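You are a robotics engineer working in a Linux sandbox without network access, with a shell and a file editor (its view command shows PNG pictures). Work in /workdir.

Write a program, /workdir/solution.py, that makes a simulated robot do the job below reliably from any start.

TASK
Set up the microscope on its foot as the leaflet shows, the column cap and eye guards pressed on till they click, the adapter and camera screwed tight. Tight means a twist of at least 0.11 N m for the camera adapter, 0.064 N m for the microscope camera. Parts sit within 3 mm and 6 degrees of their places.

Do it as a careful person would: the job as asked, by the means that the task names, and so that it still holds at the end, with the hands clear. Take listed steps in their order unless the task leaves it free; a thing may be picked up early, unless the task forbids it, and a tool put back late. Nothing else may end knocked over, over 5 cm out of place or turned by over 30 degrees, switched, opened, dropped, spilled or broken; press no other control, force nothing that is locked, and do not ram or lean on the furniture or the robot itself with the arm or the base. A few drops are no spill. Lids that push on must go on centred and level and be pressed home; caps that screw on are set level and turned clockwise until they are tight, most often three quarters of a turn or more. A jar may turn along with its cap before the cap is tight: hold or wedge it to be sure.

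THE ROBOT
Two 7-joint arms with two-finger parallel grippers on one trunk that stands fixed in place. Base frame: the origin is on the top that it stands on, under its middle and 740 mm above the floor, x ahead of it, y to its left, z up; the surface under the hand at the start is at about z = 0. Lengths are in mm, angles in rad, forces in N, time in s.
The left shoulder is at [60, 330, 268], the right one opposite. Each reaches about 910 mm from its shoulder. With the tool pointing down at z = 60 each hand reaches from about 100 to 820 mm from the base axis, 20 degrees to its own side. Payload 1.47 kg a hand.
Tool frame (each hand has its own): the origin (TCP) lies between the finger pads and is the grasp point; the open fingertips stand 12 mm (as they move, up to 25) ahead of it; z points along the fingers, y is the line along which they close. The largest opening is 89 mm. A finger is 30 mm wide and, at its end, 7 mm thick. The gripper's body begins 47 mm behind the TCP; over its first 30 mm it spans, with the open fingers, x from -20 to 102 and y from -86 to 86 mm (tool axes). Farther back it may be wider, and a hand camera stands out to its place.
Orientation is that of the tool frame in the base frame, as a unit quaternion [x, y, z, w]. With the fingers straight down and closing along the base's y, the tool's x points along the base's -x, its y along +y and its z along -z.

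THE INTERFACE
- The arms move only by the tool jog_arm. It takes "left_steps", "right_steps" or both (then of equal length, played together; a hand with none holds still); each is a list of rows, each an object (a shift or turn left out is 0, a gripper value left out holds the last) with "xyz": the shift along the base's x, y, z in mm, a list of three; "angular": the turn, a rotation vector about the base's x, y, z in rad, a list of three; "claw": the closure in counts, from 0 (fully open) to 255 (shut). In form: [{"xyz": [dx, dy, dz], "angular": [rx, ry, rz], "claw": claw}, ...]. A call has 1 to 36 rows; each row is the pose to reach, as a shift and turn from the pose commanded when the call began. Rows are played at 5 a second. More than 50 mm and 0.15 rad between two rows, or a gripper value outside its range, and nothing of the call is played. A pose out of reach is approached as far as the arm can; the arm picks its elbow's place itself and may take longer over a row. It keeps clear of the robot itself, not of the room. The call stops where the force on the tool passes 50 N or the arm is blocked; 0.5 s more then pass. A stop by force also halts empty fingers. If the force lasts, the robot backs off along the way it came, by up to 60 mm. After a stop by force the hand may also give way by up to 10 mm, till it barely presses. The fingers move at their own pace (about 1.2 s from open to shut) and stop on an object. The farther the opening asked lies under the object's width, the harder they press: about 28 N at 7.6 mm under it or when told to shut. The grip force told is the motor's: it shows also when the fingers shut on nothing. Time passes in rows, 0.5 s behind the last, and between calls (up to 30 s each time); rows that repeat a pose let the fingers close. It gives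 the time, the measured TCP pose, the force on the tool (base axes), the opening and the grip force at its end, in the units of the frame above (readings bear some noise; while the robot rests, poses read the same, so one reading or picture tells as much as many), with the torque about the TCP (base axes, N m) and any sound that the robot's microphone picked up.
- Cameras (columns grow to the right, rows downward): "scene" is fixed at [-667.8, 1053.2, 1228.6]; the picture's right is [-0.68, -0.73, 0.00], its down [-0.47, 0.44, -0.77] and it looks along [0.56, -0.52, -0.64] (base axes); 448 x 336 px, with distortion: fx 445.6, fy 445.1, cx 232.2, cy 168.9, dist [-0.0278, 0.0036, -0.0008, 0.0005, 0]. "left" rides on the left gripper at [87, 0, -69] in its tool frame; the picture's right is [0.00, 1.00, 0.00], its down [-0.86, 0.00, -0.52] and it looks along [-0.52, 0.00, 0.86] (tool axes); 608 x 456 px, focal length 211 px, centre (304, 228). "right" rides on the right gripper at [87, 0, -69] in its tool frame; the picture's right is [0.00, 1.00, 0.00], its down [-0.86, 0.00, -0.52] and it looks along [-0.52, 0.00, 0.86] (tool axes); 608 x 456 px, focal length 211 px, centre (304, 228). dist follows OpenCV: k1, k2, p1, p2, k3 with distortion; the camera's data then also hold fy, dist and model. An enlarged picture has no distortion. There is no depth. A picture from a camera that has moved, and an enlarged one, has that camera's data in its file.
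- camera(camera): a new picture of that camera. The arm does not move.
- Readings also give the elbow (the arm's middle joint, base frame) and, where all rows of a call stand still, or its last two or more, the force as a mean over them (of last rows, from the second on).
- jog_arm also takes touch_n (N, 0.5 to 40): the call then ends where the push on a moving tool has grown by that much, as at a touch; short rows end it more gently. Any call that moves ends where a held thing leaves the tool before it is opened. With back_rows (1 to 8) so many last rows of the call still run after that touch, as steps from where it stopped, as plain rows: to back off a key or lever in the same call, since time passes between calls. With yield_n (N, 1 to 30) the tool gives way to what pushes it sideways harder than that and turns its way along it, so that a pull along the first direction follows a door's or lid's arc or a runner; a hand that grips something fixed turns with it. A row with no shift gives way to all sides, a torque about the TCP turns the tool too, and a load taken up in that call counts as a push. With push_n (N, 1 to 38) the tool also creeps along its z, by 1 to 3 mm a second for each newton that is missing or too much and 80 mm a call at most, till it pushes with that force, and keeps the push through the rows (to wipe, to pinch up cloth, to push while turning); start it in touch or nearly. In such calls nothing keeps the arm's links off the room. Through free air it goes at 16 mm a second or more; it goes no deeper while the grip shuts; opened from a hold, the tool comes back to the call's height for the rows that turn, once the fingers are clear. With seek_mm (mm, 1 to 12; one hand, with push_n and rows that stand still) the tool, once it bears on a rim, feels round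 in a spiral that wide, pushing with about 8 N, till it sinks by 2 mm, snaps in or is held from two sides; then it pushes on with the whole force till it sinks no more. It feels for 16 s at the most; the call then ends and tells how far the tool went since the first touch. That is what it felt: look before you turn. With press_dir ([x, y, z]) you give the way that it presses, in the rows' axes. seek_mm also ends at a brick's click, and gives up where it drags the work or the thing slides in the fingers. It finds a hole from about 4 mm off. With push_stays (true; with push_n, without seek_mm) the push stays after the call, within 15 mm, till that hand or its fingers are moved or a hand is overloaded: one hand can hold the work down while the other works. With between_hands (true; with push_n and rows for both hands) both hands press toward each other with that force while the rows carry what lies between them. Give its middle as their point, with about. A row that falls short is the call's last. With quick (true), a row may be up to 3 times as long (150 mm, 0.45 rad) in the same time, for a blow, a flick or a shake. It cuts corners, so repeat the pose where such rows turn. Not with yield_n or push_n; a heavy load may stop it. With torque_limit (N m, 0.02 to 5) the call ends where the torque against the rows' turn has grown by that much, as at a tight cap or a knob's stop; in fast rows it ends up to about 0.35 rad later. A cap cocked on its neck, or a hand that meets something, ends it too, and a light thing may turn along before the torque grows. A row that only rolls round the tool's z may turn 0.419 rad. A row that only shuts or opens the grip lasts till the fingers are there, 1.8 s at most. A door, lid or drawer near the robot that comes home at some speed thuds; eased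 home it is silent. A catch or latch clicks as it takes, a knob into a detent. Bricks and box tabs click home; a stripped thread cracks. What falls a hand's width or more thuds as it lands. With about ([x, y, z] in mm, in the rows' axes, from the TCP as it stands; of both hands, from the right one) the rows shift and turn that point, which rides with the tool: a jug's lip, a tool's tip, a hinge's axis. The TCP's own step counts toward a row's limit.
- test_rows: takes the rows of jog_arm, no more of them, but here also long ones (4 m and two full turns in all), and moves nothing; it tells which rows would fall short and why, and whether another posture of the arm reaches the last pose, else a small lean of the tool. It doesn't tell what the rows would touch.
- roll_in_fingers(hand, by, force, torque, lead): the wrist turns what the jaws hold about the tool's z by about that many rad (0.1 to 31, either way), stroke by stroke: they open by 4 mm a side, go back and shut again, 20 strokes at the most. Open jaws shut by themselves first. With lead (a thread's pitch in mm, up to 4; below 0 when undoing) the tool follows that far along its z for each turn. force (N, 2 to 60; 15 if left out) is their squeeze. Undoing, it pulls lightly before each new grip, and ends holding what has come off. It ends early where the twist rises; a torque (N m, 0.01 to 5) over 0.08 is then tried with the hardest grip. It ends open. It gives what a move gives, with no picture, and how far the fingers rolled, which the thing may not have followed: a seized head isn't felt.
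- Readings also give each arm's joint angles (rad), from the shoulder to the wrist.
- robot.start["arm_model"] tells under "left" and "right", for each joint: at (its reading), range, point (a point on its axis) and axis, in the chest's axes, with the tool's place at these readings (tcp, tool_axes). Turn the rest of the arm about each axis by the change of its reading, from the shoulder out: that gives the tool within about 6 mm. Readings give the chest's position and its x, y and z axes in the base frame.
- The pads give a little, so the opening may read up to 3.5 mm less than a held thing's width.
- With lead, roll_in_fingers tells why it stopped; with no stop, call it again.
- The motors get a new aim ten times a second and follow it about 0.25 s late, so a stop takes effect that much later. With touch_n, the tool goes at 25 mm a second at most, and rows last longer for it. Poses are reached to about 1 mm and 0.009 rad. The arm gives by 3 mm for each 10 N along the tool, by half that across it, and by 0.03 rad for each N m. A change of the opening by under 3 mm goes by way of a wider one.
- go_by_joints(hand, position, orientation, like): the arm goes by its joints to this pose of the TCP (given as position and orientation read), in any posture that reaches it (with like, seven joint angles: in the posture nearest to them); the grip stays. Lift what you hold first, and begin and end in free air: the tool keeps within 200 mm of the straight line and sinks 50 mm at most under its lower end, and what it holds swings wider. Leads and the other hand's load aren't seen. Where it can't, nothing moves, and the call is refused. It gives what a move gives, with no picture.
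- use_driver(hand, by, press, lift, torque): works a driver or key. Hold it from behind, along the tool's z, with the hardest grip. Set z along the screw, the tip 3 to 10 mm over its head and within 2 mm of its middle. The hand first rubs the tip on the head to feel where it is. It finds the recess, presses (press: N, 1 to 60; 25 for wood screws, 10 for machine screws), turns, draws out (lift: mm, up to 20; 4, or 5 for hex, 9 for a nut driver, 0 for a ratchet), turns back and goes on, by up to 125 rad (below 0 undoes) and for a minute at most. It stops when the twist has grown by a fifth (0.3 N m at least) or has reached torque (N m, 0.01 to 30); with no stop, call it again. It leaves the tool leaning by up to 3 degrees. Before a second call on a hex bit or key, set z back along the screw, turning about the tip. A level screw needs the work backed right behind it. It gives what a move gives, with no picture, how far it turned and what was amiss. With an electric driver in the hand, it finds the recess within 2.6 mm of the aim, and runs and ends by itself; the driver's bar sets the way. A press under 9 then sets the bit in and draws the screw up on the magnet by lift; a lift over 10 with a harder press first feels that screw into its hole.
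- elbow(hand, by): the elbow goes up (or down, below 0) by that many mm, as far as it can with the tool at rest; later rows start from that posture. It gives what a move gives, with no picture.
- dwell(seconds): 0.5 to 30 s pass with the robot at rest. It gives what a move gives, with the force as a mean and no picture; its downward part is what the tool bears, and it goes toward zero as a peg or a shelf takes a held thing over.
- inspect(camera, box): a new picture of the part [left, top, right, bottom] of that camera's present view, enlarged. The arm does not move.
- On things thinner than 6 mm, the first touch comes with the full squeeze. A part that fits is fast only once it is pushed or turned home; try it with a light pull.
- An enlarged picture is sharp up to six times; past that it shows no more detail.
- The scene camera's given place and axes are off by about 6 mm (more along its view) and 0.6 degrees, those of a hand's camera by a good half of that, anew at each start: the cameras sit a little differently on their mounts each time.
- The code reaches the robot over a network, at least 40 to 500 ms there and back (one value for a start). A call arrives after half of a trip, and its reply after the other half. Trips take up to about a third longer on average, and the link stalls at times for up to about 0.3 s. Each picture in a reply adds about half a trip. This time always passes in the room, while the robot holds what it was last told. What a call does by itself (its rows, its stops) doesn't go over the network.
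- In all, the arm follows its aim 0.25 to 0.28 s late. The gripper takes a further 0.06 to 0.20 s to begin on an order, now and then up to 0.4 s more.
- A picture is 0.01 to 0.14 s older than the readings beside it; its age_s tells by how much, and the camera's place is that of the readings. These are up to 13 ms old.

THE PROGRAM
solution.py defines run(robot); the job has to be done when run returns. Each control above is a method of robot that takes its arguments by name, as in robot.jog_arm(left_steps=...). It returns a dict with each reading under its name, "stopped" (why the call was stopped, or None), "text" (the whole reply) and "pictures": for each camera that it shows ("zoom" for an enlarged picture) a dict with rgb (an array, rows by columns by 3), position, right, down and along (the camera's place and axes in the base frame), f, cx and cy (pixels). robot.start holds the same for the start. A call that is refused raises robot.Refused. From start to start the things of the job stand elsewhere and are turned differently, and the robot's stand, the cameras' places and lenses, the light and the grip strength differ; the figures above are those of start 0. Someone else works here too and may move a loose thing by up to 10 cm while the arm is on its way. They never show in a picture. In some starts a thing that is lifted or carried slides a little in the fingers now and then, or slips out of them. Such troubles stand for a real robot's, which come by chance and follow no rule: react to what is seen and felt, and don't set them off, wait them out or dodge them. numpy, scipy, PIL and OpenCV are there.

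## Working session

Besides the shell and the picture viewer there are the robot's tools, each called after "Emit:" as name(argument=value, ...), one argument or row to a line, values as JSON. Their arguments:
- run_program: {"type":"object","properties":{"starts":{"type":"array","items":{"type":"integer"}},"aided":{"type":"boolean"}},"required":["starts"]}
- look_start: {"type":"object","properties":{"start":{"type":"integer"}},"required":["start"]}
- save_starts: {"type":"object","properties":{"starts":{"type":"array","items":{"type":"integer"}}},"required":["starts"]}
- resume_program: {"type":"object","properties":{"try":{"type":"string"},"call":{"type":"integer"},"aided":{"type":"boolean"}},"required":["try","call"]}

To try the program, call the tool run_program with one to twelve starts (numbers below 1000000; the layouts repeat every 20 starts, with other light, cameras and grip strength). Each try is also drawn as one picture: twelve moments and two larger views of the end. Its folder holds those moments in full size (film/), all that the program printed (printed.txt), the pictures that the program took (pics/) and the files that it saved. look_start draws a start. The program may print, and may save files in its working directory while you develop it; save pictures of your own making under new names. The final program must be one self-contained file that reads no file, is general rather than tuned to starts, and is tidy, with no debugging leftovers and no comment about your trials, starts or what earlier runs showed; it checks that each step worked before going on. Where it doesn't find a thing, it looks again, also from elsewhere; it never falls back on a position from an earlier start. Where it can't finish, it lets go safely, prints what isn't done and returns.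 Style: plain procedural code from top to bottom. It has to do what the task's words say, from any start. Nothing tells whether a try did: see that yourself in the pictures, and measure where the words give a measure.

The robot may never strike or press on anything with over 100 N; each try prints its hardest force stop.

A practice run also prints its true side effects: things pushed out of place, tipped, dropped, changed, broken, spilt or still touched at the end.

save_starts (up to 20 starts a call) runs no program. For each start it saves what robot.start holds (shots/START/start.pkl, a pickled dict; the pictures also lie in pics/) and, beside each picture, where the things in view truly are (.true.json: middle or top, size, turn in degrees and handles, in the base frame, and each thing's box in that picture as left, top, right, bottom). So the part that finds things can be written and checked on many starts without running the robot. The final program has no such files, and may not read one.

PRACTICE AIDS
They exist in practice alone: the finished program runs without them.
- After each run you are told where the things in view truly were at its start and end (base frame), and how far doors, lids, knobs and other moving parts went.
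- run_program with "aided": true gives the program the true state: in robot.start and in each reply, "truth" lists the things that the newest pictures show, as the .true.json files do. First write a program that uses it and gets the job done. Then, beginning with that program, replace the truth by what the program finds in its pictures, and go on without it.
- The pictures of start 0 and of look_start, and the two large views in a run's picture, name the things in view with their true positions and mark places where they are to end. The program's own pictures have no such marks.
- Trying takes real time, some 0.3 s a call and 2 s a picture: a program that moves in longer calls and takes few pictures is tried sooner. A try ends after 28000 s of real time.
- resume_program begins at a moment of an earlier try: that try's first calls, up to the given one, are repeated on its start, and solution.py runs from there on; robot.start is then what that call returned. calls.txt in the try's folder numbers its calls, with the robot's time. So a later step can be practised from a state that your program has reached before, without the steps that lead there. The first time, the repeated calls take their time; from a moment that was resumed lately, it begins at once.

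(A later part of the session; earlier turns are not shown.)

```bash
cd /workdir && cat src/60_plan.py
```

```text
# ------------------------------------------------------------------ choosing grips and ways

# Where a part can be gripped: the yaw of the line of closing, the width there, the point between
# the pads, and the lowest level on the part that the fingers may reach down to.
GRIPS = {'clamp': [(90, 54, (0, 0, 8), 4.5), (0, 80, (0, 0, 8), 4.5)],
         'board': [(90, 30, (0, 0, 1.5), -0.7), (0, 52, (0, 0, 1.5), -0.7)],
         'lamp': [(90, 31.4, (2, 0, 17), 9), (0, 25.4, (0, 0, 15), 9)],
         'column': [(90, 26, (0, 0, 166), 145), (0, 36, (0, 0, 166), 145)],
         'sleeve': [(0, 46.8, (0, 0, 30), 25), (90, 36.8, (0, 0, 30), 25)],
         'bracket': [(90, 40.4, (0, 0, 56), 46.5), (0, 50.8, (0, 0, 56), 40)],
         'cap': [(0, 30, (0, 0, 8), 3)],
         'zoom': [(0, 54, (0, 0, 72), 58), (90, 56, (0, 0, 74), 62)],
         'head': [(0, 54, (0, 19, 34), 20)],
         'eyepiece': [(0, 30, (0, 0, 33), 23)],
         'guard': [(0, 35, (0, 0, 8), 3)],
         'adapter': [(0, 32, (0, 0, 21), 12)],
         'camera': [(0, 46, (0, 0, 27), 16)]}
HOVER = 12          # how far before its seat's mouth a held part is looked at
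failures = []       # hands and tool poses with which something went wrong


def fits_round(kind, width, tool):
    """True if the open gripper clears the part that it is to hold."""
    return distance_to(gripper_shape(round(width + 6)), carry(inv(tool), skin(SHAPES[kind]))).min() > 1.5


def upright(thing):
    return thing['pose'][2, 2] > 0.8


def pinches(kind, pose, tilts):
    """The ways to pinch one of a part's blocks from above, however it lies; each has the tool's pose in the part's frame."""
    floor, grips = carry(pose, corners(kind))[:, 2].min(), []
    for solid in SHAPES[kind]:
        w, d, r, z0, z1 = solid['size']
        place, round_one = pose @ inv(solid['into']), r >= w / 2
        place = place @ frame(yaw=round_one * np.degrees(np.arctan2(place[2, 1], place[2, 0])))
        for k, facing in enumerate(turned(place, 8 if round_one else 4)):
            closing, width = facing[:3, 1], (d, w)[k % 2]
            if abs(closing[2]) > 0.4 or not 12 < width < 82 or z1 - z0 < 1.5:
                continue
            across = unit(np.cross(UP, closing))
            facing[:3, :3] = np.column_stack([across, closing, np.cross(across, closing)])
            levels = np.linspace(z0 + 3, z1 - 3, 3) if z1 - z0 > 10 else [(z0 + z1) / 2]
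            for level, tilt, aside, bite in itertools.product(levels, tilts, (0, 11, -11), (3, 12)):
                centred = shifted(facing, level * place[:3, 2]) @ frame(pitch=tilt) @ frame(aside)
                tips = carry(centred, [[16 * i, (width / 2 + 15) * j, 0] for i in BOTH for j in BOTH])
                bite = min(bite, (tips[:, 2].min() - floor - 0.3) / -centred[2, 2])
                tool = inv(pose) @ centred @ frame(z=bite - finger_tip(width))
                if bite > min(2.5, (z1 - z0) / 4):
                    lever = norm(carry(inv(tool), mass_centre(kind)) - [0, 0, 15])
                    grips.append({'tool': tool, 'width': width, 'cost': lever / 30 + 1 / (bite + 1) + abs(tilt) / 40 + 6 / width})
    return sorted((grip for grip in grips if fits_round(kind, grip['width'], grip['tool'])), key=lambda grip: grip['cost'])


def grips_of(thing, step=None):
    """The ways to hold a part for a step, or else to move it on the table; each has the tool's pose in the part's frame."""
    kind, grips = thing['kind'], []
    if not upright(thing):
        return [] if step else pinches(kind, thing['pose'], (0, 25, -25))
    steepest = (0 if 'click' in step or 'torque' in step else 30) if step else 45
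    for rank, (yaw, width, point, lowest) in enumerate(GRIPS[kind]):
        floor = lowest if step or lowest > 30 else min(lowest, 1.5)
        for flip, tilt in itertools.product((90, 270)[:1 + SYMMETRY[kind] % 2], range(-steepest, steepest + 1, 15)):
            centred, options = frame(*point, yaw + flip, 180 + tilt), []
            for aside in (0, 4, -4, 8, -8):
                room_left = (carry(centred, [[aside + 16 * i, 0, 0] for i in BOTH])[:, 2].min() - floor) / -centred[2, 2]
                options += [(abs(aside) / 2 - bite, aside, bite) for bite in np.arange(min(room_left, 20), 0, -3)]
            for _, aside, bite in sorted(options):
                tool = centred @ frame(aside, 0, bite - finger_tip(width))
                if fits_round(kind, width, tool):
                    grips.append({'tool': tool, 'width': width, 'cost': rank * 0.2 + abs(tilt) / (12 if step else 25)})
                    break
    return sorted(grips, key=lambda grip: grip['cost'])


def best_stance(hand, tools, gap, back, obstacles, limit=np.inf):
    """Of a stack of poses that a hand comes in to from back (a shift): the least cost, and which pose has it."""
    if limit <= 0:
        return limit, None
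    shape, heights, best = gripper_shape(round(gap)), skyline(obstacles), (limit, None)
    costs = np.maximum(strain(hand, tools), strain(hand, shifted(tools, back)))
    for failed_hand, failed in failures:
        near = (norm((tools - failed)[:, :3, 3]) < 35) * (failed_hand == hand)
        costs += near * (0.7 + 2.5 * (norm((tools - failed)[:, :3, 0]) < 0.5))
    for k in np.argsort(costs):
        if costs[k] >= best[0]:
            break
        points, forearm = carry(tools[k], skin(shape)), posture(hand, tools[k])[1]
        cost = costs[k] + clutter_cost(np.array([points, points + back / 2])) + clutter_cost(forearm)
        cost += max(0, (heights[cell_of(forearm)] - forearm[:, 2]).max() + 10) / 5
        if cost < best[0] and points[:, 2].min() > 0:
            least = clearance(shape, tools[k], back, obstacles)
            from_robot = distance_to(robot_beside(hand), np.vstack([points, points + back, points + 2 * back, forearm])).min()
            cost += 3 * max(0, 1 - least / 8) ** 2 + max(0, 1 - from_robot / 25) ** 2 * 4
            if cost < best[0] and least > 0.2:
                best = cost, k
    return best


def way_out(thing):
    """The shift from a grip to where the fingers stand clear of the part."""
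    return thing.get('way', UP * (45 if centre_of(thing)[2] > 80 else 75))


def plan_taking(thing, grip, hand, limit, obstacles):
    """The easiest way for a hand to take a part with a grip; where room is short, the fingers open less."""
    starts, best = turned(thing['pose'], SYMMETRY[thing['kind']] if upright(thing) else 1), {'cost': limit}
    for spare, extra in ((14, 0), (7, 1.5)):
        gap = min(89, grip['width'] + spare)
        base = grip['cost'] + extra + norm(centre_of(thing) - shoulder(hand)) / 5000 + 0.15 * parked(hand)
        cost, k = best_stance(hand, starts @ grip['tool'], gap, way_out(thing), obstacles, best['cost'] - base)
        if k is not None:
            best = dict(grip, cost=base + cost, thing=thing, hand=hand, start=starts[k], gap=gap)
    return best


def plan_carry(thing, grips, ends, way_in, limit):
    """The easiest hand and grip to take a part and bring it to one of a stack of poses, from way_in away."""
    others, best = all_but(thing), {'cost': limit}
    for grip, hand in itertools.product(grips, HANDS):
        plan = plan_taking(thing, grip, hand, best['cost'], others)
        if 'hand' in plan:
            cost, k = best_stance(hand, ends @ grip['tool'], plan['gap'], way_in, others, best['cost'] - plan['cost'])
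            if k is not None:
                best = dict(plan, cost=plan['cost'] + cost, end=ends[k], way_in=way_in)
    return best


def seat_of(step):
    return built[step['on']]['pose'] @ step['seat']


def plan_fitting(thing, step, limit):
    """The easiest way to bring a part straight to its seat."""
    short, kind = step.get('short', 0), thing['kind']
    goal = seat_of(step) @ frame(z=short)
    way_in = goal[:3, 2] * (step['depth'] + HOVER - short)
    plan = plan_carry(thing, grips_of(thing, step), turned(goal, SYMMETRY[kind]), way_in, limit)
    if 'hand' in plan:
        turn = inv(goal) @ plan['end']
        plan.update(start=plan['start'] @ inv(turn), tool=turn @ plan['tool'], end=goal)
    return plan


def free_spots(thing):
    """A few places on the table with room round them, where both hands reach well."""
    x0, x1, y0, y1 = room['table']
    taken = (skyline(things) > 0) | (room['clutter'] > 0) | ((GRID < [x0, y0]) | (GRID > [x1, y1])).any(-1)
    space = 10 * cv2.distanceTransform(np.uint8(~taken), cv2.DIST_L2, 5) - radius(thing['kind'])
    costs = np.maximum(0, 90 - space) / 25 + np.maximum(0, 170 - norm(GRID - centre_of(built[0])[:2])) / 50
    costs += sum(np.maximum(0, np.abs(norm(GRID - shoulder(hand)[:2]) - 460) - 170) / 100 for hand in HANDS)
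    costs += norm(GRID - centre_of(thing)[:2]) / 2000 + np.where(space < 15, np.inf, 0)
    spots = []
    while len(spots) < 4 and costs.min() < np.inf:
        spots.append(GRID.reshape(-1, 2)[costs.argmin()])
        costs[norm(GRID - spots[-1]) < 130] = np.inf
    return spots


def resting_at(thing, place):
    """Poses in which a part rests with its middle over a place on the table, the same way up as now."""
    kind = thing['kind']
    ways = np.vstack([turned(rest, SYMMETRY[kind]) for rest in rests(kind)[:1 if upright(thing) else None]])
    rest = ways[np.argmax(ways[:, 2, :3] @ thing['pose'][2, :3])]
    return turned(frame(*place), 24) @ shifted(rest, -carry(rest, middle(kind)) * [1, 1, 0])


def plan_relay(thing, step, limit):
    """The easiest way to move a part to a free spot, from where it can be fitted if a step is given."""
    grips, best = grips_of(thing), {'cost': limit}
    for place in free_spots(thing):
        plan = plan_carry(thing, grips, resting_at(thing, place), 40 * UP, best['cost'] - 1.5)
        if 'hand' in plan:
            start, thing['pose'], way = thing['pose'], plan['end'], thing.pop('way', None)
            later = 0 if not step else plan_fitting(thing, step, best['cost'])['cost'] if upright(thing) else 6
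            thing.update({'pose': start} if way is None else {'pose': start, 'way': way})
            if 1.5 + plan['cost'] + later < best['cost']:
                best = dict(plan, cost=1.5 + plan['cost'] + later, relay=True)
    return best


def offering(hand, tool):
    """Poses that lead a hand from hanging down, off to its own side, to just before a slanting pose; its last joint keeps still."""
    near = tool @ frame(z=-50)
    aside = shifted(near, [0, SIDE[hand] * 130, 0])
    tilt = Rotation.align_vectors([-tool[2, :3]], [UP])[0].as_rotvec()
    poses = np.array([aside @ nudge(np.append([0, 0, 0], tilt * share)) for share in np.linspace(1, 0, 34)])
    rolls = np.nan_to_num(posture(hand, poses)[0][:, 6])
    return [T @ frame(yaw=SIDE[hand] * np.degrees(roll - rolls[-1])) for T, roll in zip(poses, rolls)] + line(aside, near)


def meeting(plan, second, limit):
    """Where, and turned how, a part can best be offered to the other hand's grip: the cost and the part's pose."""
    giver, kind, best = plan['hand'], plan['thing']['kind'], (limit, None)
    between = np.eye(4)
    between[:3, :3] = Rotation.align_vectors([[0, SIDE[giver], 0]], [(second['tool'] - plan['tool'])[:3, 2]])[0].as_matrix()
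    for height, x, spin in itertools.product((250, 330, 410), (430, 350, 510), range(0, 360, 30)):
        pose, cost = frame(x, 0, height, pitch=spin) @ between @ frame(*-middle(kind)), height / 300 + abs(x - 430) / 200
        for hand, grip in ((giver, plan), (other_hand(giver), second)):
            tool = pose @ grip['tool']
            cost += 99 if tool[2, 2] > 0.1 else abs(tool[0, 2])
            if cost < best[0]:
                cost += best_stance(hand, shifted(tool, -60 * UP)[None], 89, SIDE[hand] * np.array([0, 180, 0]),
                                    all_but(plan['thing']), best[0] - cost)[0]
                cost += strain(hand, np.array(offering(hand, tool))).max() + 1e-6
        best = min(best, (cost, pose), key=lambda option: option[0])
    return best


def plan_righting(thing, limit):
    """The easiest way to take a part that has fallen over and to pass it to the other hand, which can stand it upright."""
    kind, best = thing['kind'], {'cost': limit}
    seconds = pinches(kind, frame(yaw=-(SYMMETRY[kind] > 4) * np.degrees(np.arctan2(*thing['pose'][2, 1::-1]))), [0])
    for grip in grips_of(thing):
        if grip['cost'] + seconds[0]['cost'] + 1 > best['cost']:
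            break
        plans = [plan_taking(thing, grip, hand, best['cost'] - seconds[0]['cost'] - 1, all_but(thing)) for hand in HANDS]
        plans = [plan for plan in plans if 'hand' in plan]
        for second in itertools.islice((one for one in seconds if plans and keep_apart(grip, one)), 3):
            for plan in plans:
                cost, pose = meeting(plan, second, best['cost'] - plan['cost'] - second['cost'])
                if pose is not None:
                    best = dict(plan, cost=plan['cost'] + second['cost'] + cost - 0.2, end=pose, second=second)
    return best


def keep_apart(grip, other):
    """True if two hands can come to their grips on one part, and open and shut, without meeting."""
    for one, two in ((grip, other), (other, grip)):
        for back, spare, room_between in ((0, 0, 2), (0, 14, 2), (25, 14, 4)):
            points = carry(inv(one['tool']) @ two['tool'] @ frame(z=-back), skin(gripper_shape(round(two['width'] + spare)), 2))
            if distance_to(gripper_shape(round(one['width'])), points).min() < room_between:
                return False
    return True


def plan_clearing(thing, limit):
    """The easiest way to move aside a loose part that keeps the hand from this one."""
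    best, grips = {'cost': limit}, grips_of(thing)
    for other in loose():
        if other is not thing and norm(centre_of(other) - centre_of(thing)) < 200:
            taking = best['cost']
            for grip, hand in itertools.product(grips, HANDS):
                taking = plan_taking(thing, grip, hand, taking, all_but(thing, other))['cost']
            plan = plan_relay(other, None, best['cost'] - 2 * taking - 4)
            if 'hand' in plan:
                best = dict(plan, cost=plan['cost'] + 2 * taking + 4)
    return best


def plan_step(step):
    """The easiest next carry toward a step: to the seat, to the other hand, to a free spot, or of a part in the way."""
    best = {'cost': 18}
    for thing in loose(step['kind']):
        plan = plan_fitting(thing, step, best['cost']) if upright(thing) else plan_righting(thing, best['cost'])
        best = min(best, plan, key=lambda plan: plan['cost'])
    for thing in loose(step['kind']):
        if best['cost'] > (2 if upright(thing) else 9):
            best = min(best, plan_relay(thing, step, best['cost']), key=lambda plan: plan['cost'])
        if best['cost'] > (7 if upright(thing) else 12):
            best = min(best, plan_clearing(thing, best['cost']), key=lambda plan: plan['cost'])
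    return best


def raised(hand, T, height):
    """A pose lifted to a height, and drawn toward the shoulder as far as the arm needs."""
    T = shifted(T, [0, 0, max(0, height - T[2, 3])])
    inward = unit((shoulder(hand) - T[:3, 3]) * [1, 1, 0])
    for _ in range(8):
        if posture(hand, T)[0][3] > 0.75:
            break
        T = shifted(T, 20 * inward)
    return T


def route(hand, goal, load=None):
    """Poses that take a hand up, over all in the way and down to the goal; load is the part that it holds."""
    start = measured(hand)
    points = skin(gripper_shape(round(readings[hand + '_finger_gap'])))
    if load:
        points = np.vstack([points, carry(load['held'], skin(SHAPES[load['kind']]))])
    heights = skyline(all_but(load))
    lowest = max(start[2, 3], goal[2, 3])
    best = np.inf, None
    for height, (pull_a, pull_b) in itertools.product(np.arange(lowest, max(lowest + 1, 480), 35), ((0, 0), (1, 0), (0, 1))):
        cost = (height - lowest) / 300 + 0.3 * (pull_a + pull_b)
        if cost >= best[0]:
            continue
        up, over = raised(hand, start, height), raised(hand, goal, height)
        a, b = (shifted(T, [-pull * max(0, T[0, 3] - 350) / 2, 0, 0]) for T, pull in ((up, pull_a), (over, pull_b)))
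        across = line(up, a) + arc(hand, a, b) + line(b, over)
        swept = np.hstack([[carry(T, points) for T in across], posture(hand, np.array(across))[1]])
        overlap = heights[cell_of(swept)] + 20 - swept[..., 2]
        cost += max(0, overlap.max()) / 4 + max(0, swept[..., 0].max() - room['table'][1]) / 4
        cost += 2 * clutter_cost(swept - [0, 0, 20]) + 0.5 * np.mean([clutter_cost(one - [0, 0, 20]) for one in swept])
        if cost < best[0]:
            best = cost, line(start, up) + across + line(over, goal)
    return best[1]
```

```bash
cd /workdir && cat src/70_look.py
```

```text
# ------------------------------------------------------------------ getting about and looking

def tidy_elbow(robot, hand):
    """Raises an elbow that has swung out to the side."""
    if abs(readings[hand + '_joint angles'][2]) > 0.7:
        readings.update(robot.elbow(hand=hand, by=150))
        note('elbow', hand, np.array(readings[hand + '_joint angles']), np.array(readings[hand + '_elbow']))


def untangle(robot, hand):
    """Lifts a hand that is stuck, and takes it by its joints to its parking pose."""
    play(robot, hand, line(measured(hand), raised(hand, measured(hand), 400)))
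    goal = shifted(parking(hand), [0, 0, 60])
    try:
        readings.update(robot.go_by_joints(hand=hand, position=goal[:3, 3].tolist(), like=posture(hand, goal)[0].tolist(),
                                           orientation=Rotation.from_matrix(goal[:3, :3]).as_quat().tolist()))
    except robot.Refused:
        readings.update(robot.elbow(hand=hand, by=150))
    note('untangled', hand, measured(hand), np.array(readings[hand + '_joint angles']))


def park(robot, hand):
    if not parked(hand):
        tidy_elbow(robot, hand)
        if not play(robot, hand, route(hand, parking(hand)), 89):
            untangle(robot, hand)


def reachable(robot, hand, tool, way):
    """True if an empty hand can come in to a pose from way off; where not, later plans shun that pose."""
    park(robot, other_hand(hand))
    for _ in range(2):
        tidy_elbow(robot, hand)
        poses = route(hand, shifted(tool, way)) + line(shifted(tool, way), tool)
        reply = robot.test_rows(**rows_for(hand, poses[::-1][::len(poses) // 30 + 1][::-1]))
        if hand + ' hand would fall short' not in reply:
            return True
        note('UNREACHABLE', hand, tool, reply['text'][-260:])
        if parked(hand):
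            break
        park(robot, hand)
    failures.append((hand, tool))
    return False


def travel(robot, hand, goal, gap=None, load=None):
    """Takes a hand to a goal, the other hand being parked first. True if it got there, with its load."""
    park(robot, other_hand(hand))
    for attempt in range(2):
        tidy_elbow(robot, hand)
        arrived = play(robot, hand, route(hand, goal, load), gap)
        note('travel', hand, goal, arrived, readings['stopped'], measured(hand)[:3, 3] - goal[:3, 3], np.array(readings[hand + '_joint angles']))
        if arrived or attempt or 'force' in (readings['stopped'] or '') or load and not holding(hand, load):
            return arrived
        untangle(robot, hand)


def look(robot, hand, points=None):
    """A view from a hand's camera, enlarged to the given points."""
    view = {'hand': hand, 'tool': measured(hand), 'f': robot.start['pictures'][hand]['f'], 'centre': np.array([303.5, 227.5])}
    size = np.array([304., 228.])
    centre, half = size, size
    if points is not None:
        pixels = np.clip(project(view, points)[0], 0, 2 * size)
        half = size * np.clip((np.ptp(pixels, axis=0) / 2 + 14) / size, 1 / 6, 1).max()
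        centre = np.clip((pixels.min(0) + pixels.max(0)) / 2, half, 2 * size - half)
    picture = robot.inspect(camera=hand, box=np.append(centre - half, centre + half).tolist())['pictures']['zoom']
    return view_of(hand, picture, readings[hand + '_position'], readings[hand + '_finger_gap'])


def bounds(kind, pose, margin=0):
    """Points that enclose a part."""
    return carry(pose, corners(kind) + margin * np.sign(corners(kind) - middle(kind)))


def neighbours(thing):
    return [(other['kind'], other['pose']) for other in things
            if other is not thing and other['kind'] + thing['kind'] != 'footfoot' and norm(centre_of(other) - centre_of(thing)) < 260]


def survey(robot):
    """Pictures of the whole table from both hands."""
    views = []
    for hand in HANDS:
        high = shifted(measured(hand), [0, 0, max(0, 320 - measured(hand)[2, 3])])
        play(robot, hand, line(measured(hand), high) + arc(hand, high, parking(hand)), 89)
        views.append(look(robot, hand))
    for hand in HANDS:
        side = SIDE[hand]
        for x, y, yaw in ((300, 243, -90), (490, 137, 90), (490, 487, 90)):
            goal = hanging(x, side * y, 320, side * yaw)
            play(robot, hand, arc(hand, measured(hand), goal) + [goal])
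            views.append(look(robot, hand))
        if hand == HANDS[0]:
            play(robot, hand, arc(hand, measured(hand), parking(hand)))
    return views


def look_at(robot, hands, point, earlier):
    """Takes one of these hands to where its camera sees a point, from another side than the earlier poses.

    Gives that hand, or None.
    """
    for _ in range(4):
        best = 9, None, None
        for hand, height, away, yaw in itertools.product(hands, (215, 300, 390), (0, 80, 160, 240), range(0, 360, 30)):
            tool = hanging(point[0], point[1], height, yaw) @ frame(away - 20)
            cost = away / 200 + (height - 215) / 150 + 0.4 * parked(hand) + 2 * sum(1 + tool[:3, 0] @ T[:3, 0] for T in earlier)
            extra, found = best_stance(hand, tool[None], 89, 0 * UP, things, min(4, best[0] - cost))
            if found is not None:
                best = cost + extra, hand, tool
        _, hand, tool = best
        if hand is None:
            break
        if reachable(robot, hand, tool, 0 * UP):
            earlier.append(tool)
            return hand if travel(robot, hand, tool, 89) and play(robot, hand, [tool]) else None
    return None


def calibrate(robot, foot, far_views):
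    """Finds how the cameras sit on their mounts, from far views and new close ones of the foot. True if that is it."""
    views = []
    for hand in HANDS[::-1]:
        earlier = []
        for _ in range(3):
            if look_at(robot, [hand], centre_of(foot), earlier):
                views.append(look(robot, hand, bounds('foot', foot['pose'], 5)))
    fits = [[hunt_edges(view, 'foot', pose, pose, [6, 6, 5, 0.2, 0.2, 1.5]) for view in views] for pose in turned(foot['pose'], 2)]
    poses, supports = zip(*max(fits, key=lambda fits: sum(support for _, support in fits)))
    weights = np.repeat(supports, 3) ** 4
    effects = np.vstack([np.hstack([np.eye(3, 2)] + [-camera_pose(view)[:3, :3] * (view['hand'] == hand) for hand in HANDS])
                         for view in views])
    shifts = np.linalg.lstsq(effects * weights[:, None], np.ravel([pose[:3, 3] for pose in poses]) * weights)[0]
    mounts.update(left=MOUNT @ frame(*shifts[2:5]), right=MOUNT @ frame(*shifts[5:]))
    pose = frame(*shifts[:2], 0, np.degrees(turn_of(poses[np.argmax(supports)])[2]))
    foot['pose'], support = fit_resting(views + far_views, 'foot', pose, 3, calibrate=True)
    note('calibrated', foot['pose'], support, supports, [inv(MOUNT) @ mounts[hand] for hand in HANDS])
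    return support > SEEN


def get_to_know(robot):
    """Finds the table, the foot, the loose parts and what else is in the way. True if the foot was found."""
    views = survey(robot)
    for hand in HANDS:
        learn_table_tint(hand, [view for view in views if view['hand'] == hand])
    find_table(views)
    for _, pose in spot(views, 'foot', np.eye(4), room['table'])[:3]:
        mounts.update(left=MOUNT, right=MOUNT)
        foot = {'kind': 'foot', 'pose': fit_resting(views, 'foot', pose, 7)[0], 'on': None}
        things[:] = [foot]
        map_clutter(views)
        if calibrate(robot, foot, views):
            built.append(foot)
            take_stock(views, 0.58, [0])
            take_stock(views, 0.42, [0, -20, 20, -40, 40])
            map_clutter(views)
            note(room['table'], [(thing['kind'], thing['pose']) for thing in things], [kind for kind in GRIPS if wanted(kind)])
            return True
    return False


def claims_in(view, kind, place):
    """Where the colours round a place suggest a part, in any rest, on the table or on the foot; the likeliest first."""
    region, claims = np.repeat(place[:2], 2) + [-190, 190, -190, 190], []
    known = loose() if kind == 'foot' else things
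    levels = {'foot': [0], 'board': [0, STAND, 18, 31]}.get(kind, [0, 18.5])
    for level, rest in itertools.product(levels, rests(kind)[:1 if kind == 'foot' else None]):
        if level < 15 or norm(place[:2] - centre_of(built[0])[:2]) < 250:
            for score, pose in spot([view], kind, shifted(rest, level * UP), region, known)[:4]:
                thing = {'kind': kind, 'pose': pose}
                beneath = np.append(centre_of(thing)[:2], level - 2)
                borne = level < 15 or any(distance_to(SHAPES[part['kind']], carry(inv(part['pose']), beneath)) < 3 for part in built)
                if score > 0.5 and borne and not any(overlaps(thing, other) for other in known):
                    claims.append((score, thing))
    return [thing for _, thing in sorted(claims, key=lambda claim: -claim[0])]


def recognise(robot, hand, kind, place):
    """Looks round a place for a part from where a hand is. Gives its pose if a closer look confirms one, else None."""
    claims = claims_in(look(robot, hand), kind, place)
    for _ in range(3):
        near = [thing for thing in claims if norm(centre_of(thing) - centre_of(claims[0])) < 1.3 * radius(kind)]
        claims = [thing for thing in claims if all(thing is not other for other in near)]
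        if near:
            view = look(robot, hand, bounds(kind, near[0]['pose'], 12))
            fits = [hunt_loose(view, thing) for thing in near[:6]]
            note('recognise', kind, fits)
            pose, margin = max(((pose, support - SEEN - 0.12 * (pose[2, 2] < 0.999)) for pose, support in fits), key=lambda fit: fit[1])
            if margin > 0:
                return pose
    return None


def search(robot, kind, place, hand=None):
    """Looks for a part at a place, first from where a hand is, then from other sides and all over the table."""
    x0, x1, y0, y1 = np.clip(room['table'], [0, 0, -800, -800], 800)
    grid = itertools.product(np.linspace(x0 + 100, x1 - 140, 3), np.linspace(y0 + 100, y1 - 100, 6))
    earlier = []
    for k, point in enumerate([place[:2]] * 3 + sorted(map(np.array, grid), key=lambda point: norm(point - place[:2]))):
        if k or not hand:
            hand = look_at(robot, HANDS, point, earlier if k < 3 else [])
        pose = hand and recognise(robot, hand, kind, point)
        if pose is None:
            continue
        if kind == 'foot':
            shift_fitted(built[0], pose @ inv(built[0]['pose']))
        else:
            things.append({'kind': kind, 'pose': pose})
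            room['clutter'][norm(GRID - centre_of(things[-1])[:2]) < radius(kind) + 25] = 0
        return True
    return False


def hunt_loose(view, thing):
    """Fits a loose part that has slid or turned on what it rests on, or else leans on something."""
    fit = functools.partial(hunt_edges, view, thing['kind'], axes=frame(*centre_of(thing)), others=neighbours(thing))
    pose, support = fit(thing['pose'], spread=[4, 4, 0.04, 0.02, 0.02, 6])
    if 0.25 < support < 0.68:
        leaning = fit(pose, spread=[2.5, 2.5, 3, 7, 7, 4])
        if leaning[1] > support + 0.12:
            return leaning
    return pose, support


def shift_fitted(thing, change):
    """Moves a fitted part, and all that is built on it."""
    thing['pose'] = change @ thing['pose']
    for other in things:
        if other.get('on') is thing:
            shift_fitted(other, change)


def measure_fitted(view, thing):
    """Brings a fitted part's pose up to date, after that of the part that bears it. True if it was seen."""
    for part in filter(None, (thing['on'], thing)):
        axes = part['pose'] @ frame(*middle(part['kind']))
        pose, support = hunt_edges(view, part['kind'], part['pose'], axes, [1.6, 1.6, 0.8, 0.6, 0.6, 1.5], neighbours(part))
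        note('  measured', part['kind'], inv(axes) @ pose @ frame(*middle(part['kind'])), support)
        if support > SEEN:
            shift_fitted(part, pose @ inv(part['pose']))
    return support > SEEN


def measure_held(view, thing):
    """Measures how a part lies between the fingers. True if it was seen."""
    pose, support = hunt_edges(view, thing['kind'], view['tool'] @ thing['held'], view['tool'] @ frame(z=12),
                               [4, 0.4, 6, 0.3, 8, 0.5])
    note('  held', thing['kind'], inv(view['tool']) @ pose @ inv(thing['held']), support)
    if support > SEEN:
        thing.update(pose=pose, held=inv(view['tool']) @ pose)
    return support > SEEN


def measure_seated(view, thing, step, seat):
    """Looks for a part in its seat or on the way into it. True if it was seen."""
    fits = []
    for lift in np.linspace(0, step['depth'], int(step['depth'] / 8) + 2):
        pose = seat @ frame(z=lift)
        fits.append(hunt_edges(view, thing['kind'], pose, pose @ frame(*middle(thing['kind'])),
                               [1.5, 1.5, 3, 2, 2, 2], neighbours(thing)))
        if fits[-1][1] > 0.75:
            break
    pose, support = max(fits, key=lambda fit: fit[1])
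    note('  seated', thing['kind'], inv(seat) @ pose, support)
    if support > SEEN:
        thing.update(pose=pose, way=seat[:3, 2] * max(step['depth'] + HOVER - (inv(seat) @ pose)[2, 3], 50))
    return support > SEEN
```

```bash
cd /workdir && cat src/80_job.py; cat dev/hook.py; cat dev/mk.sh
```

```text
# ------------------------------------------------------------------ handling

def grip_to(robot, hand, gap):
    play(robot, hand, [measured(hand)], gap)


def holding(hand, thing):
    return 'held' in thing and -4 < readings[hand + '_finger_gap'] - thing['width'] < 3


def forget(thing):
    things[:] = [other for other in things if other is not thing]


def let_go(robot, hand, thing, way):
    """Opens the fingers a little and draws the hand back by way."""
    grip_to(robot, hand, min(89, max(thing['width'], readings[hand + '_finger_gap']) + 10))
    thing.pop('held', None)
    goal = shifted(measured(hand), way)
    play(robot, hand, line(measured(hand), goal, 15) + [goal])


def take(robot, plan):
    """Looks at a part from just above it, grips it and lifts it. True if the hand holds it."""
    hand, thing = plan['hand'], plan['thing']
    kind, way, gap = thing['kind'], way_out(thing), min(89, plan['width'] + SPARE)
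    thing.update(pose=plan['start'], width=plan['width'])
    tool = thing['pose'] @ plan['tool']
    if not travel(robot, hand, shifted(tool, way), gap):
        failures.append((hand, tool))
        return False
    settle(robot, hand, shifted(tool, way), 3)
    if 'way' not in thing:
        pose, support = hunt_loose(look(robot, hand, bounds(kind, thing['pose'], 3)), thing)
        note('seen', kind, pose, support, apart(pose, thing['pose']))
        if support < SEEN:
            forget(thing)
            search(robot, kind, centre_of(thing), hand)
            return False
        if SYMMETRY[kind] > 4:
            pose = pose @ frame(yaw=-np.degrees(turn_of(inv(thing['pose']) @ pose)[2]))
        thing['pose'], (distance, angle) = pose, apart(pose, thing['pose'])
        if distance > 6 or angle > 10:
            return False
    tool = thing['pose'] @ plan['tool']
    above = shifted(tool, way)
    if kind == 'board' and abs(thing['pose'][2, 3] - STAND) > 3:
        play(robot, hand, line(measured(hand), above) + line(above, shifted(tool, -2.5 * UP), 3), touch_n=3)
    elif play(robot, hand, line(measured(hand), above) + line(above, tool, 5), touch_n=6):
        settle(robot, hand, tool, 1.2)
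    if apart(measured(hand), tool)[0] < 4:
        grip_to(robot, hand, 0)
        thing['held'] = inv(measured(hand)) @ thing['pose']
        thing['held'][1, 3] = inv(plan['tool'])[1, 3]
        note('gripped', measured(hand)[:3, 3] - tool[:3, 3], readings[hand + '_finger_gap'], readings[hand + '_grasp_force'], np.array(readings[hand + '_ft_force']))
        if holding(hand, thing):
            play(robot, hand, line(tool, shifted(tool, thing.pop('way', [0, 0, 30])), 10))
        if holding(hand, thing):
            return True
    note('MISSED', kind, readings['stopped'], measured(hand)[:3, 3] - tool[:3, 3], readings[hand + '_finger_gap'])
    failures.append((hand, tool))
    let_go(robot, hand, thing, (above - measured(hand))[:3, 3])
    thing.pop('way', None)
    return False


def set_down(robot, hand, thing, pose):
    """Stands a held part on the table in a pose, feeling for the table. True if it did."""
    if not travel(robot, hand, shifted(pose, [0, 0, 35]) @ inv(thing['held']), load=thing):
        failures.append((hand, pose @ inv(thing['held'])))
        return False
    play(robot, hand, [measured(hand)])
    measure_held(look(robot, hand, bounds(thing['kind'], measured(hand) @ thing['held'], 6)), thing)
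    above, below = (shifted(pose, [0, 0, z]) @ inv(thing['held']) for z in (20, -4))
    play(robot, hand, line(measured(hand), above, 8) + line(above, below, 2.5), touch_n=4)
    note('set down', thing['kind'], measured(hand) @ thing['held'], said())
    if not holding(hand, thing):
        return False
    thing['pose'] = pose
    let_go(robot, hand, thing, -50 * measured(hand)[:3, 2])
    return True


def put_aside(robot, hand, thing):
    """Stands a held part on a free spot, in whichever turn suits the hand."""
    for place in free_spots(thing):
        if holding(hand, thing):
            poses = upright_at(thing['kind'], place)
            _, k = best_stance(hand, poses @ inv(thing['held']), thing['width'] + 10, np.array([0, 0, 40.]),
                               [other for other in things if other is not thing], 12)
            if k is not None:
                set_down(robot, hand, thing, poses[k])


def press(robot, hand, axis, force, **options):
    """Pushes against an axis' direction. True if a click was heard."""
    play(robot, hand, [measured(hand)] * 7, push_n=force, press_dir=(-axis).tolist(), **options)
    return clicked()


def clicked():
    return 'snap' in readings.pop('heard', '')


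def screw_on(robot, hand, thing, step):
    """Turns a held part clockwise in strokes. True once its thread has run home and twice resisted with the step's torque."""
    key, resisted, total = hand + " joints allow a turn about the tool's z of", False, 0
    for _ in range(14):
        start = measured(hand)
        part = start @ thing['held']
        angles = np.arange(0.05, 0.8, 0.05) if resisted else np.arange(0.08, min(np.pi, readings[key][0] - 0.3), 0.08)
        rows = [part @ frame(yaw=-np.degrees(angle)) @ inv(thing['held']) for angle in angles]
        play(robot, hand, rows, push_n=5, torque_limit=step['torque'])
        total += apart(start, measured(hand))[1]
        note('turned', apart(start, measured(hand))[1], total, measured(hand), np.array(readings[hand + '_wrist_torque']), np.array(readings[hand + '_ft_force']), readings[key], said())
        stopped = 'torque' in (readings['stopped'] or '')
        if stopped and resisted and total > 270:
            return True
        resisted = stopped
        grip_to(robot, hand, 72)
        part = measured(hand) @ thing['held']
        angles = np.arange(0, min(np.pi * (readings[key][0] < 3.5), -readings[key][1] - 0.3) // (np.pi / 2) * 90 + 1, 7.5)
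        play(robot, hand, [part @ frame(yaw=angle) @ inv(thing['held']) for angle in angles])
        grip_to(robot, hand, 0)
        if not holding(hand, thing):
            break
    return False


def insert(robot, hand, thing, step):
    """Lowers a held part into its seat, feels for the way in if need be and presses it home. True if it is."""
    seat = seat_of(step)
    axis, home = seat[:3, 2], seat @ inv(thing['held'])

    def to_go(tag=None):
        off = carry(inv(seat), (measured(hand) @ thing['held'])[:3, 3])
        if tag:
            note(tag, off, np.array(readings[hand + '_ft_force']) @ seat[:3, :3], np.array(readings[hand + '_wrist_torque']) @ seat[:3, :3], readings[hand + '_finger_gap'], said())
        return off[2] - step.get('short', 0)

    start, entered, stop = (shifted(home, axis * z) for z in (step['depth'] + 3.5, step['depth'] - 5, step.get('short', -3)))
    play(robot, hand, line(measured(hand), start, 6))
    settle(robot, hand, start, 0.7)
    to_go('aligned')
    readings.pop('heard', None)
    play(robot, hand, line(start, entered, 1.5) + line(entered, stop, 5), touch_n=5)
    click = clicked()
    to_go('touch')
    stalls = 0
    while holding(hand, thing) and not click and to_go() > 1.2 and stalls < 2:
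        before = to_go()
        if stalls == 0:
            click = press(robot, hand, axis, 8, **({'yield_n': 1} if step['depth'] - before > 8 and before > 6 else {}))
        elif before > 1.5 + step.get('thread', 0) and step['depth'] > 3:
            click = press(robot, hand, axis, step['force'], seek_mm=3)
        to_go('seek' if stalls else 'push')
        stalls = stalls + 1 if to_go() > before - 1 else 0
    for force in (step['force'], step['force'] + 6) if 'click' in step else ():
        if holding(hand, thing) and not click:
            click = press(robot, hand, axis, force)
            to_go('press')
    if not holding(hand, thing):
        return False
    if 'click' in step:
        return click
    if 'torque' in step:
        return to_go() < step['thread'] + 1.5 and screw_on(robot, hand, thing, step)
    if to_go() > 1.5:
        view = look(robot, hand, bounds(thing['kind'], measured(hand) @ thing['held'], 6))
        measure_held(view, thing)
    return -3 < to_go() < 1.5


def put(robot, hand, thing, step):
    """Brings a held part to its place on the part that bears it, and fits it. True if that worked."""
    lift = frame(z=step['depth'] + HOVER)
    if travel(robot, hand, seat_of(step) @ lift @ inv(thing['held']), load=thing):
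        for _ in range(3):
            play(robot, hand, [measured(hand)])
            thing['pose'] = measured(hand) @ thing['held']
            mouth = carry(seat_of(step) @ lift, corners(thing['kind']) * [1.4, 1.4, 0] - [0, 0, 30])
            view = look(robot, hand, np.vstack([bounds(thing['kind'], thing['pose'], 3), mouth]))
            if not (holding(hand, thing) and measure_held(view, thing) and measure_fitted(view, built[step['on']])):
                break
            if insert(robot, hand, thing, step):
                return True
            if not holding(hand, thing):
                break
            rise = step['depth'] + HOVER - (inv(seat_of(step)) @ measured(hand) @ thing['held'])[2, 3]
            play(robot, hand, line(measured(hand), shifted(measured(hand), seat_of(step)[:3, 2] * rise), 5), yield_n=1)
    return False


def in_place(thing, seat, slack):
    off = inv(seat) @ thing['pose']
    point = middle(thing['kind'])
    angle = np.degrees(np.arccos(min(off[2, 2], 1))) if SYMMETRY[thing['kind']] > 2 else apart(seat, thing['pose'])[1]
    return norm(carry(off, point) - point) < slack and angle < 2 * slack


def seated(robot, hand, thing, step, last, slack):
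    """Looks at a seat after the hand has left it. None if the part isn't seen there, else whether it sits home."""
    view = look(robot, hand, np.vstack([bounds(thing['kind'], seat_of(step), 8), bounds(thing['kind'], last)]))
    thing['pose'] = seat_of(step)
    measure_fitted(view, built[step['on']])
    thing['pose'] = seat_of(step)
    return in_place(thing, seat_of(step), slack) if measure_seated(view, thing, step, seat_of(step)) else None


def check_foot(robot):
    """Makes sure that the foot stands where it is thought to, and finds it again if not."""
    foot = built[0]
    hand = look_at(robot, HANDS, centre_of(foot), [])
    if hand and not measure_fitted(look(robot, hand, bounds('foot', foot['pose'], 5)), foot):
        search(robot, 'foot', centre_of(foot), hand)


def next_carry(robot, step):
    """The easiest carry toward a step that the arm can really make, or None."""
    for _ in range(20):
        plan = plan_step(step)
        note('PLAN', step['kind'], plan['cost'], plan.get('hand'), plan.get('tool'), plan.get('relay') and (plan['thing']['kind'], plan['end']))
        if 'hand' not in plan:
            break
        if (reachable(robot, plan['hand'], plan['end'] @ plan['tool'], plan['way_in'])
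                and reachable(robot, plan['hand'], plan['start'] @ plan['tool'], way_out(plan['thing']))):
            return plan
    return None


def carry_out(robot, plan, step):
    """Makes one planned carry and sees what came of it. True if the step's part then sits in its place."""
    hand, thing = plan['hand'], plan['thing']
    fitted = set_down(robot, hand, thing, plan['end']) if plan.get('relay') else put(robot, hand, thing, step)
    if not fitted and holding(hand, thing):
        failures.append((hand, plan['end'] @ plan['tool']))
        put_aside(robot, hand, thing)
        if 'held' not in thing:
            check_foot(robot)
    if 'held' not in thing:
        return False
    last = measured(hand) @ thing['held']
    note('RELEASE' if fitted else 'LOST', last, readings[hand + '_finger_gap'], said())
    let_go(robot, hand, thing, 55 * (seat_of(step)[:3, 2] if fitted else UP))
    if not plan.get('relay') and norm((last - seat_of(step))[:2, 3]) < 60:
        home = seated(robot, hand, thing, step, last, 4 if fitted else 2.5)
        if fitted if 'click' in step or 'torque' in step else home:
            thing['on'] = built[step['on']]
            built.append(thing)
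            return True
        if home is not None:
            return False
    forget(thing)
    search(robot, thing['kind'], last[:3, 3], hand)
    return False


def do_step(robot, step):
    """Fits the part of one step, trying again as things turn out. True if it sits in its place."""
    kind, place, puzzled = step['kind'], centre_of(built[0]), False
    failures.clear()
    for _ in range(12):
        if not loose(kind) and not search(robot, kind, place):
            break
        plan = next_carry(robot, step)
        if plan:
            if take(robot, plan) and carry_out(robot, plan, step):
                return True
        elif puzzled:
            break
        else:
            puzzled, place = True, centre_of(loose(kind)[0])
            forget(loose(kind)[0])
            failures.clear()
            search(robot, kind, place)
    return False


# ------------------------------------------------------------------ the job

# The leaflet's steps: each part, the number of the step whose part bears it, its seat on that part,
# how far before the seat the two first meet, and the push that brings it home.
STEPS = [{'kind': 'clamp', 'on': 0, 'seat': frame(0, -15, 18), 'depth': 2, 'force': 10},
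         {'kind': 'board', 'on': 1, 'seat': frame(z=12.5), 'depth': 2.5, 'force': 5},
         {'kind': 'lamp', 'on': 0, 'seat': frame(-64, -15, 18), 'depth': 13.3, 'force': 15},
         {'kind': 'lamp', 'on': 0, 'seat': frame(64, -15, 18, 180), 'depth': 13.3, 'force': 15},
         {'kind': 'column', 'on': 0, 'seat': frame(0, 80, 18), 'depth': 60, 'force': 15},
         {'kind': 'sleeve', 'on': 5, 'seat': frame(z=60), 'depth': 134, 'force': 10, 'short': 48},
         {'kind': 'bracket', 'on': 5, 'seat': frame(z=96), 'depth': 98, 'force': 15},
         {'kind': 'cap', 'on': 5, 'seat': frame(z=186), 'depth': 8, 'force': 20, 'click': True},
         {'kind': 'zoom', 'on': 7, 'seat': frame(0, -95, -11.7), 'depth': 30, 'force': 12},
         {'kind': 'head', 'on': 9, 'seat': frame(z=83), 'depth': 13, 'force': 12},
         {'kind': 'eyepiece', 'on': 10, 'seat': TUBES[0] @ frame(z=-20), 'depth': 20, 'force': 12},
         {'kind': 'eyepiece', 'on': 10, 'seat': TUBES[1] @ frame(z=-20), 'depth': 20, 'force': 12},
         {'kind': 'guard', 'on': 11, 'seat': frame(z=44), 'depth': 5, 'force': 16, 'click': True},
         {'kind': 'guard', 'on': 12, 'seat': frame(z=44), 'depth': 5, 'force': 16, 'click': True},
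         {'kind': 'adapter', 'on': 10, 'seat': frame(0, 22.4, 50), 'depth': 5, 'force': 8, 'thread': 3, 'torque': 0.15},
         {'kind': 'camera', 'on': 15, 'seat': frame(z=27.4, yaw=-4), 'depth': 7.1, 'force': 8, 'thread': 3, 'torque': 0.09}]


def clear_hands(robot):
    """Puts down whatever a hand still holds, and parks both."""
    for hand in sorted(HANDS, key=parked):
        for thing in loose():
            if holding(hand, thing):
                put_aside(robot, hand, thing)
        park(robot, hand)


def run(robot):
    readings.update(robot.start)
    mounts.update(left=MOUNT, right=MOUNT)
    try:
        if get_to_know(robot):
            for kind in filter(wanted, SHAPES):
                search(robot, kind, centre_of(built[0]))
            while len(built) <= len(STEPS) and do_step(robot, STEPS[len(built) - 1]):
                pass
    except robot.Refused as reason:
        print('The robot refused a call:', reason)
    if built:
        clear_hands(robot)
    undone = ['foot'] * (not built) + [step['kind'] for step in STEPS[max(0, len(built) - 1):]]
    print('Not done: ' + ', '.join(undone) if undone else 'The microscope is set up.')

# ---- dev hook
import warnings as _w; _w.filterwarnings("ignore", "Gimbal")
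import pickle as _pk, time as _tm, traceback as _tb, resource as _rs
class _Rec:
    def __init__(s, robot):
        s._r = robot; s.start = robot.start; s.Refused = robot.Refused; s.n = 0
        s.f = open('calls.pkl', 'wb'); _pk.dump(('start', {}, s._pack(robot.start)), s.f)
    def _pack(s, r):
        r = dict(r)
        if r.get('pictures'):
            r['pictures'] = {k: {**p, 'rgb': cv2.imencode('.png', p['rgb'])[1]} for k, p in r['pictures'].items()}
        return r
    def __getattr__(s, name):
        def call(**k):
            s.n += 1
            try: r = getattr(s._r, name)(**k)
            except s.Refused as e:
                _pk.dump((name, k, ('refused', str(e))), s.f); s.f.flush(); note('REFUSED', name, e); raise
            _pk.dump((name, k, s._pack(r)), s.f); s.f.flush()
            return r
        return call
_log = []; _rec = []
def note(*a):
    def f(x):
        if isinstance(x, np.ndarray) and x.shape == (4, 4):
            return str(np.round(x[:3, 3], 1).tolist()) + str(np.round(Rotation.from_matrix(x[:3, :3]).as_euler('ZYX', degrees=True), 1).tolist())
        if isinstance(x, (np.ndarray, float, np.floating)): return str(np.round(np.asarray(x, float), 2).tolist())
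        if isinstance(x, (tuple, list)): return '(' + ' '.join(map(f, x)) + ')'
        return str(x)
    _log[0].write('%d t%.0f ' % (_rec[0].n if _rec else 0, readings.get('time', 0)) + ' '.join(map(f, a)) + '\n'); _log[0].flush()
def said():
    return ' | '.join(l for l in readings['text'].split('\n') if not l.startswith(('time', 'left', 'right', 'chest')))[:300]
_run = run
def run(robot):
    _log[:] = [open('log.txt', 'w')]; _rec[:] = [_Rec(robot)]; t = _tm.time(); c = _tm.process_time()
    try: _run(_rec[0])
    except Exception: note(_tb.format_exc()); print(_tb.format_exc()[-600:])
    note('END real %.0f cpu %.0f rss %d' % (_tm.time() - t, _tm.process_time() - c, _rs.getrusage(0).ru_maxrss // 1024))
import copy as _cp, os as _os
_do_step = do_step
def do_step(robot, step):
    _pk.dump(dict(things=things, built=built, room=room, mounts=mounts, table_tints=table_tints,
                  f={h: robot.start['pictures'][h]['f'] for h in HANDS}), open('state_%d.pkl' % robot.n, 'wb'))
    note('STEP', len(built), step['kind'], _tm.strftime('%H:%M:%S'), 'cpu %.0f rss %d' % (_tm.process_time(), _rs.getrusage(0).ru_maxrss // 1024))
    ok = _do_step(robot, step)
    return ok and len(built) < globals().get('STOP', 99)
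if globals().get('STATE'):
    def get_to_know(robot):
        s = _pk.load(open(STATE, 'rb'))
        things[:] = s['things']; built[:] = s['built']; room.update(s['room']); mounts.update(s['mounts']); table_tints.update(s['table_tints'])
        robot.start['pictures'] = {h: {'f': s['f'][h]} for h in HANDS}
        return True
#!/bin/bash
# mk.sh [state file] [stop at len(built)] [extra.py]
cd /workdir; { cat src/*.py; [ -n "$1" ] && echo "STATE = '/workdir/$1'"; [ -n "$2" ] && echo "STOP = $2"; [ -n "$3" ] && cat $3; cat dev/hook.py; } > solution.py; python -m py_compile solution.py && python -m pyflakes solution.py 2>/dev/null | head
```

```bash
cd /workdir && cat dev/h2.py dev/ed.py; cat dev/x_under.py | head -60; ls runs | tail -30; ls dev
```

```text
from data import *
import time,pickle
def note(*a): pass
C=load('/workdir/runs/021_start57'); readings.update(C[0][2]); del C
s=pickle.load(open('/workdir/runs/021_start57/state_67.pkl','rb')); room.update(s['room']); foot=s['things'][0]
np.set_printoptions(precision=1,suppress=True,linewidth=170)
for kind in sys.argv[1:] or GRIPS:
    for rest in rests(kind)[1:]:
        th={'kind':kind,'pose':frame(430,-250,0,37)@rest}; things[:]=[foot,th]; built[:]=[foot]
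        t=time.time(); p=plan_righting(th,18)
        print(kind,rest[2,:3].round(2),'%.1fs'%(time.time()-t),'%.2f'%p['cost'],len(grips_of(th)),*([p['hand'],p['width'],carry(p['tool'],[0,0,finger_tip(p['width'])]),p['tool'][:3,2],'|',p['second']['width'],carry(p['second']['tool'],[0,0,finger_tip(p['second']['width'])]),p['end'][:3,3]] if 'hand' in p else []),flush=True)
import re,sys
def sub(path, old, new, count=1):
    s=open('/workdir/src/'+path).read()
    assert s.count(old)>=1, (path, old[:60])
    assert count!=1 or s.count(old)==1, ('many', path, old[:60])
    open('/workdir/src/'+path,'w').write(s.replace(old,new))
def func(path, name, new):
    """replace a top-level function (with decorators)"""
    s=open('/workdir/src/'+path).read()
    m=re.search(r'^(@[^\n]*\n)*def '+name+r'\(.*?(?=^\S|\Z)', re.sub(r'(?m)^def '+name+r'\(', lambda x:x.group(0), s), re.S|re.M)
    start=m.start(); d=s.index('def '+name+'(',start)
    n=re.search(r'\n\n+(?=\S)', s[d:]); end=d+n.start()+1 if n else len(s)
    open('/workdir/src/'+path,'w').write(s[:start]+new.strip('\n')+'\n'+s[end:])
def run(robot):
    readings.update(robot.start); get_to_know(robot)
    for kind in ('guard', 'cap', 'sleeve', 'adapter', 'camera', 'eyepiece', 'lamp', 'clamp', 'zoom', 'head', 'bracket', 'column'):
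        thing = loose(kind)[0]; failures.clear()
        plan = plan_carry(thing, grips_of(thing), turned(thing['pose'], SYMMETRY[kind]), way_out(thing), 16, things)
        if 'hand' not in plan or not take(robot, plan):
            note('no take', kind); continue
        a, b = plan['hand'], other_hand(plan['hand'])
        A = frame(430, 0, 260, 0, 0, -SIDE[a] * 90) @ hanging(0, 0, 0, 180)
        ok = travel(robot, a, A, load=thing)
        B = A @ frame(0, 0, 0, 90 * SIDE[a], 180)
        if B[2, 0] < 0: B = B @ frame(yaw=180)
        depth = carry(thing['held'], corners(kind))[:, 2].max()
        ok2 = play(robot, b, route(b, B @ frame(z=-depth - 90)), 89)
        note('B', kind, ok, ok2, np.array(readings[b + '_joint angles']), said())
        look(robot, b, bounds(kind, measured(a) @ thing['held'], 3)); note('PICTURE', kind)
        r = robot.test_rows(**rows_for(b, line(measured(b), B @ frame(z=-depth - 12), 10), plan['width'] + 14))
        note('TEST', r['text'][-300:])
        if kind in ('guard', 'cap', 'sleeve'):
            play(robot, b, line(measured(b), B @ frame(z=-depth - 40), 20), plan['width'] + 14)
            ok = play(robot, b, line(measured(b), B @ frame(z=-depth - 18), 4), touch_n=5)
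            note('near', ok, inv(B) @ measured(b), depth, said())
            grip_to(robot, b, 0); note('shut', readings[b + '_finger_gap'], np.array(readings[b + '_ft_force']), said())
            grip_to(robot, b, plan['width'] + 14)
            play(robot, b, line(measured(b), B @ frame(z=-depth - 90), 20))
        park(robot, b)
        set_down(robot, a, thing, plan['start'])
018_start48
018_start49
018_start50
018_start51
019_start40
019_start41
019_start42
019_start43
019_start44
019_start45
019_start46
019_start47
019_start48
019_start49
019_start50
019_start51
020_start45
021_start52
021_start53
021_start54
021_start55
021_start56
021_start57
021_start58
021_start59
021_start60
021_start61
021_start62
021_start63
022_start57
base0.py
c1.py
c2.py
c3.py
c4.py
c5.py
c6.py
c7.py
c8.py
cal.py
cal2.py
cal3.py
cal4.py
calib.py
cams0.pkl
data.py
e1.py
e2.py
e3.py
e3b.py
e4.py
e5.py
e6.py
ed.py
geo.py
grid.py
h1.py
h2.py
hook.py
inv
inv.py
inv2.py
inv3.py
inv4.py
inv5.py
k1.py
layouts.pkl
mk.sh
models0.py
oldik.py
ov.py
pics.py
rc.py
rec.py
replay_old.py
rp_015_start14.pkl
rp_015_start18.pkl
s1.py
s2.py
s3.py
s4.py
s5.py
s6.py
sheet.py
src_v1
src_v2
src_v3
st1.py
st2.py
state_18_268.pkl
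t_reach.py
t_survey.py
x_bracket.py
x_guard.py
x_under.py
```

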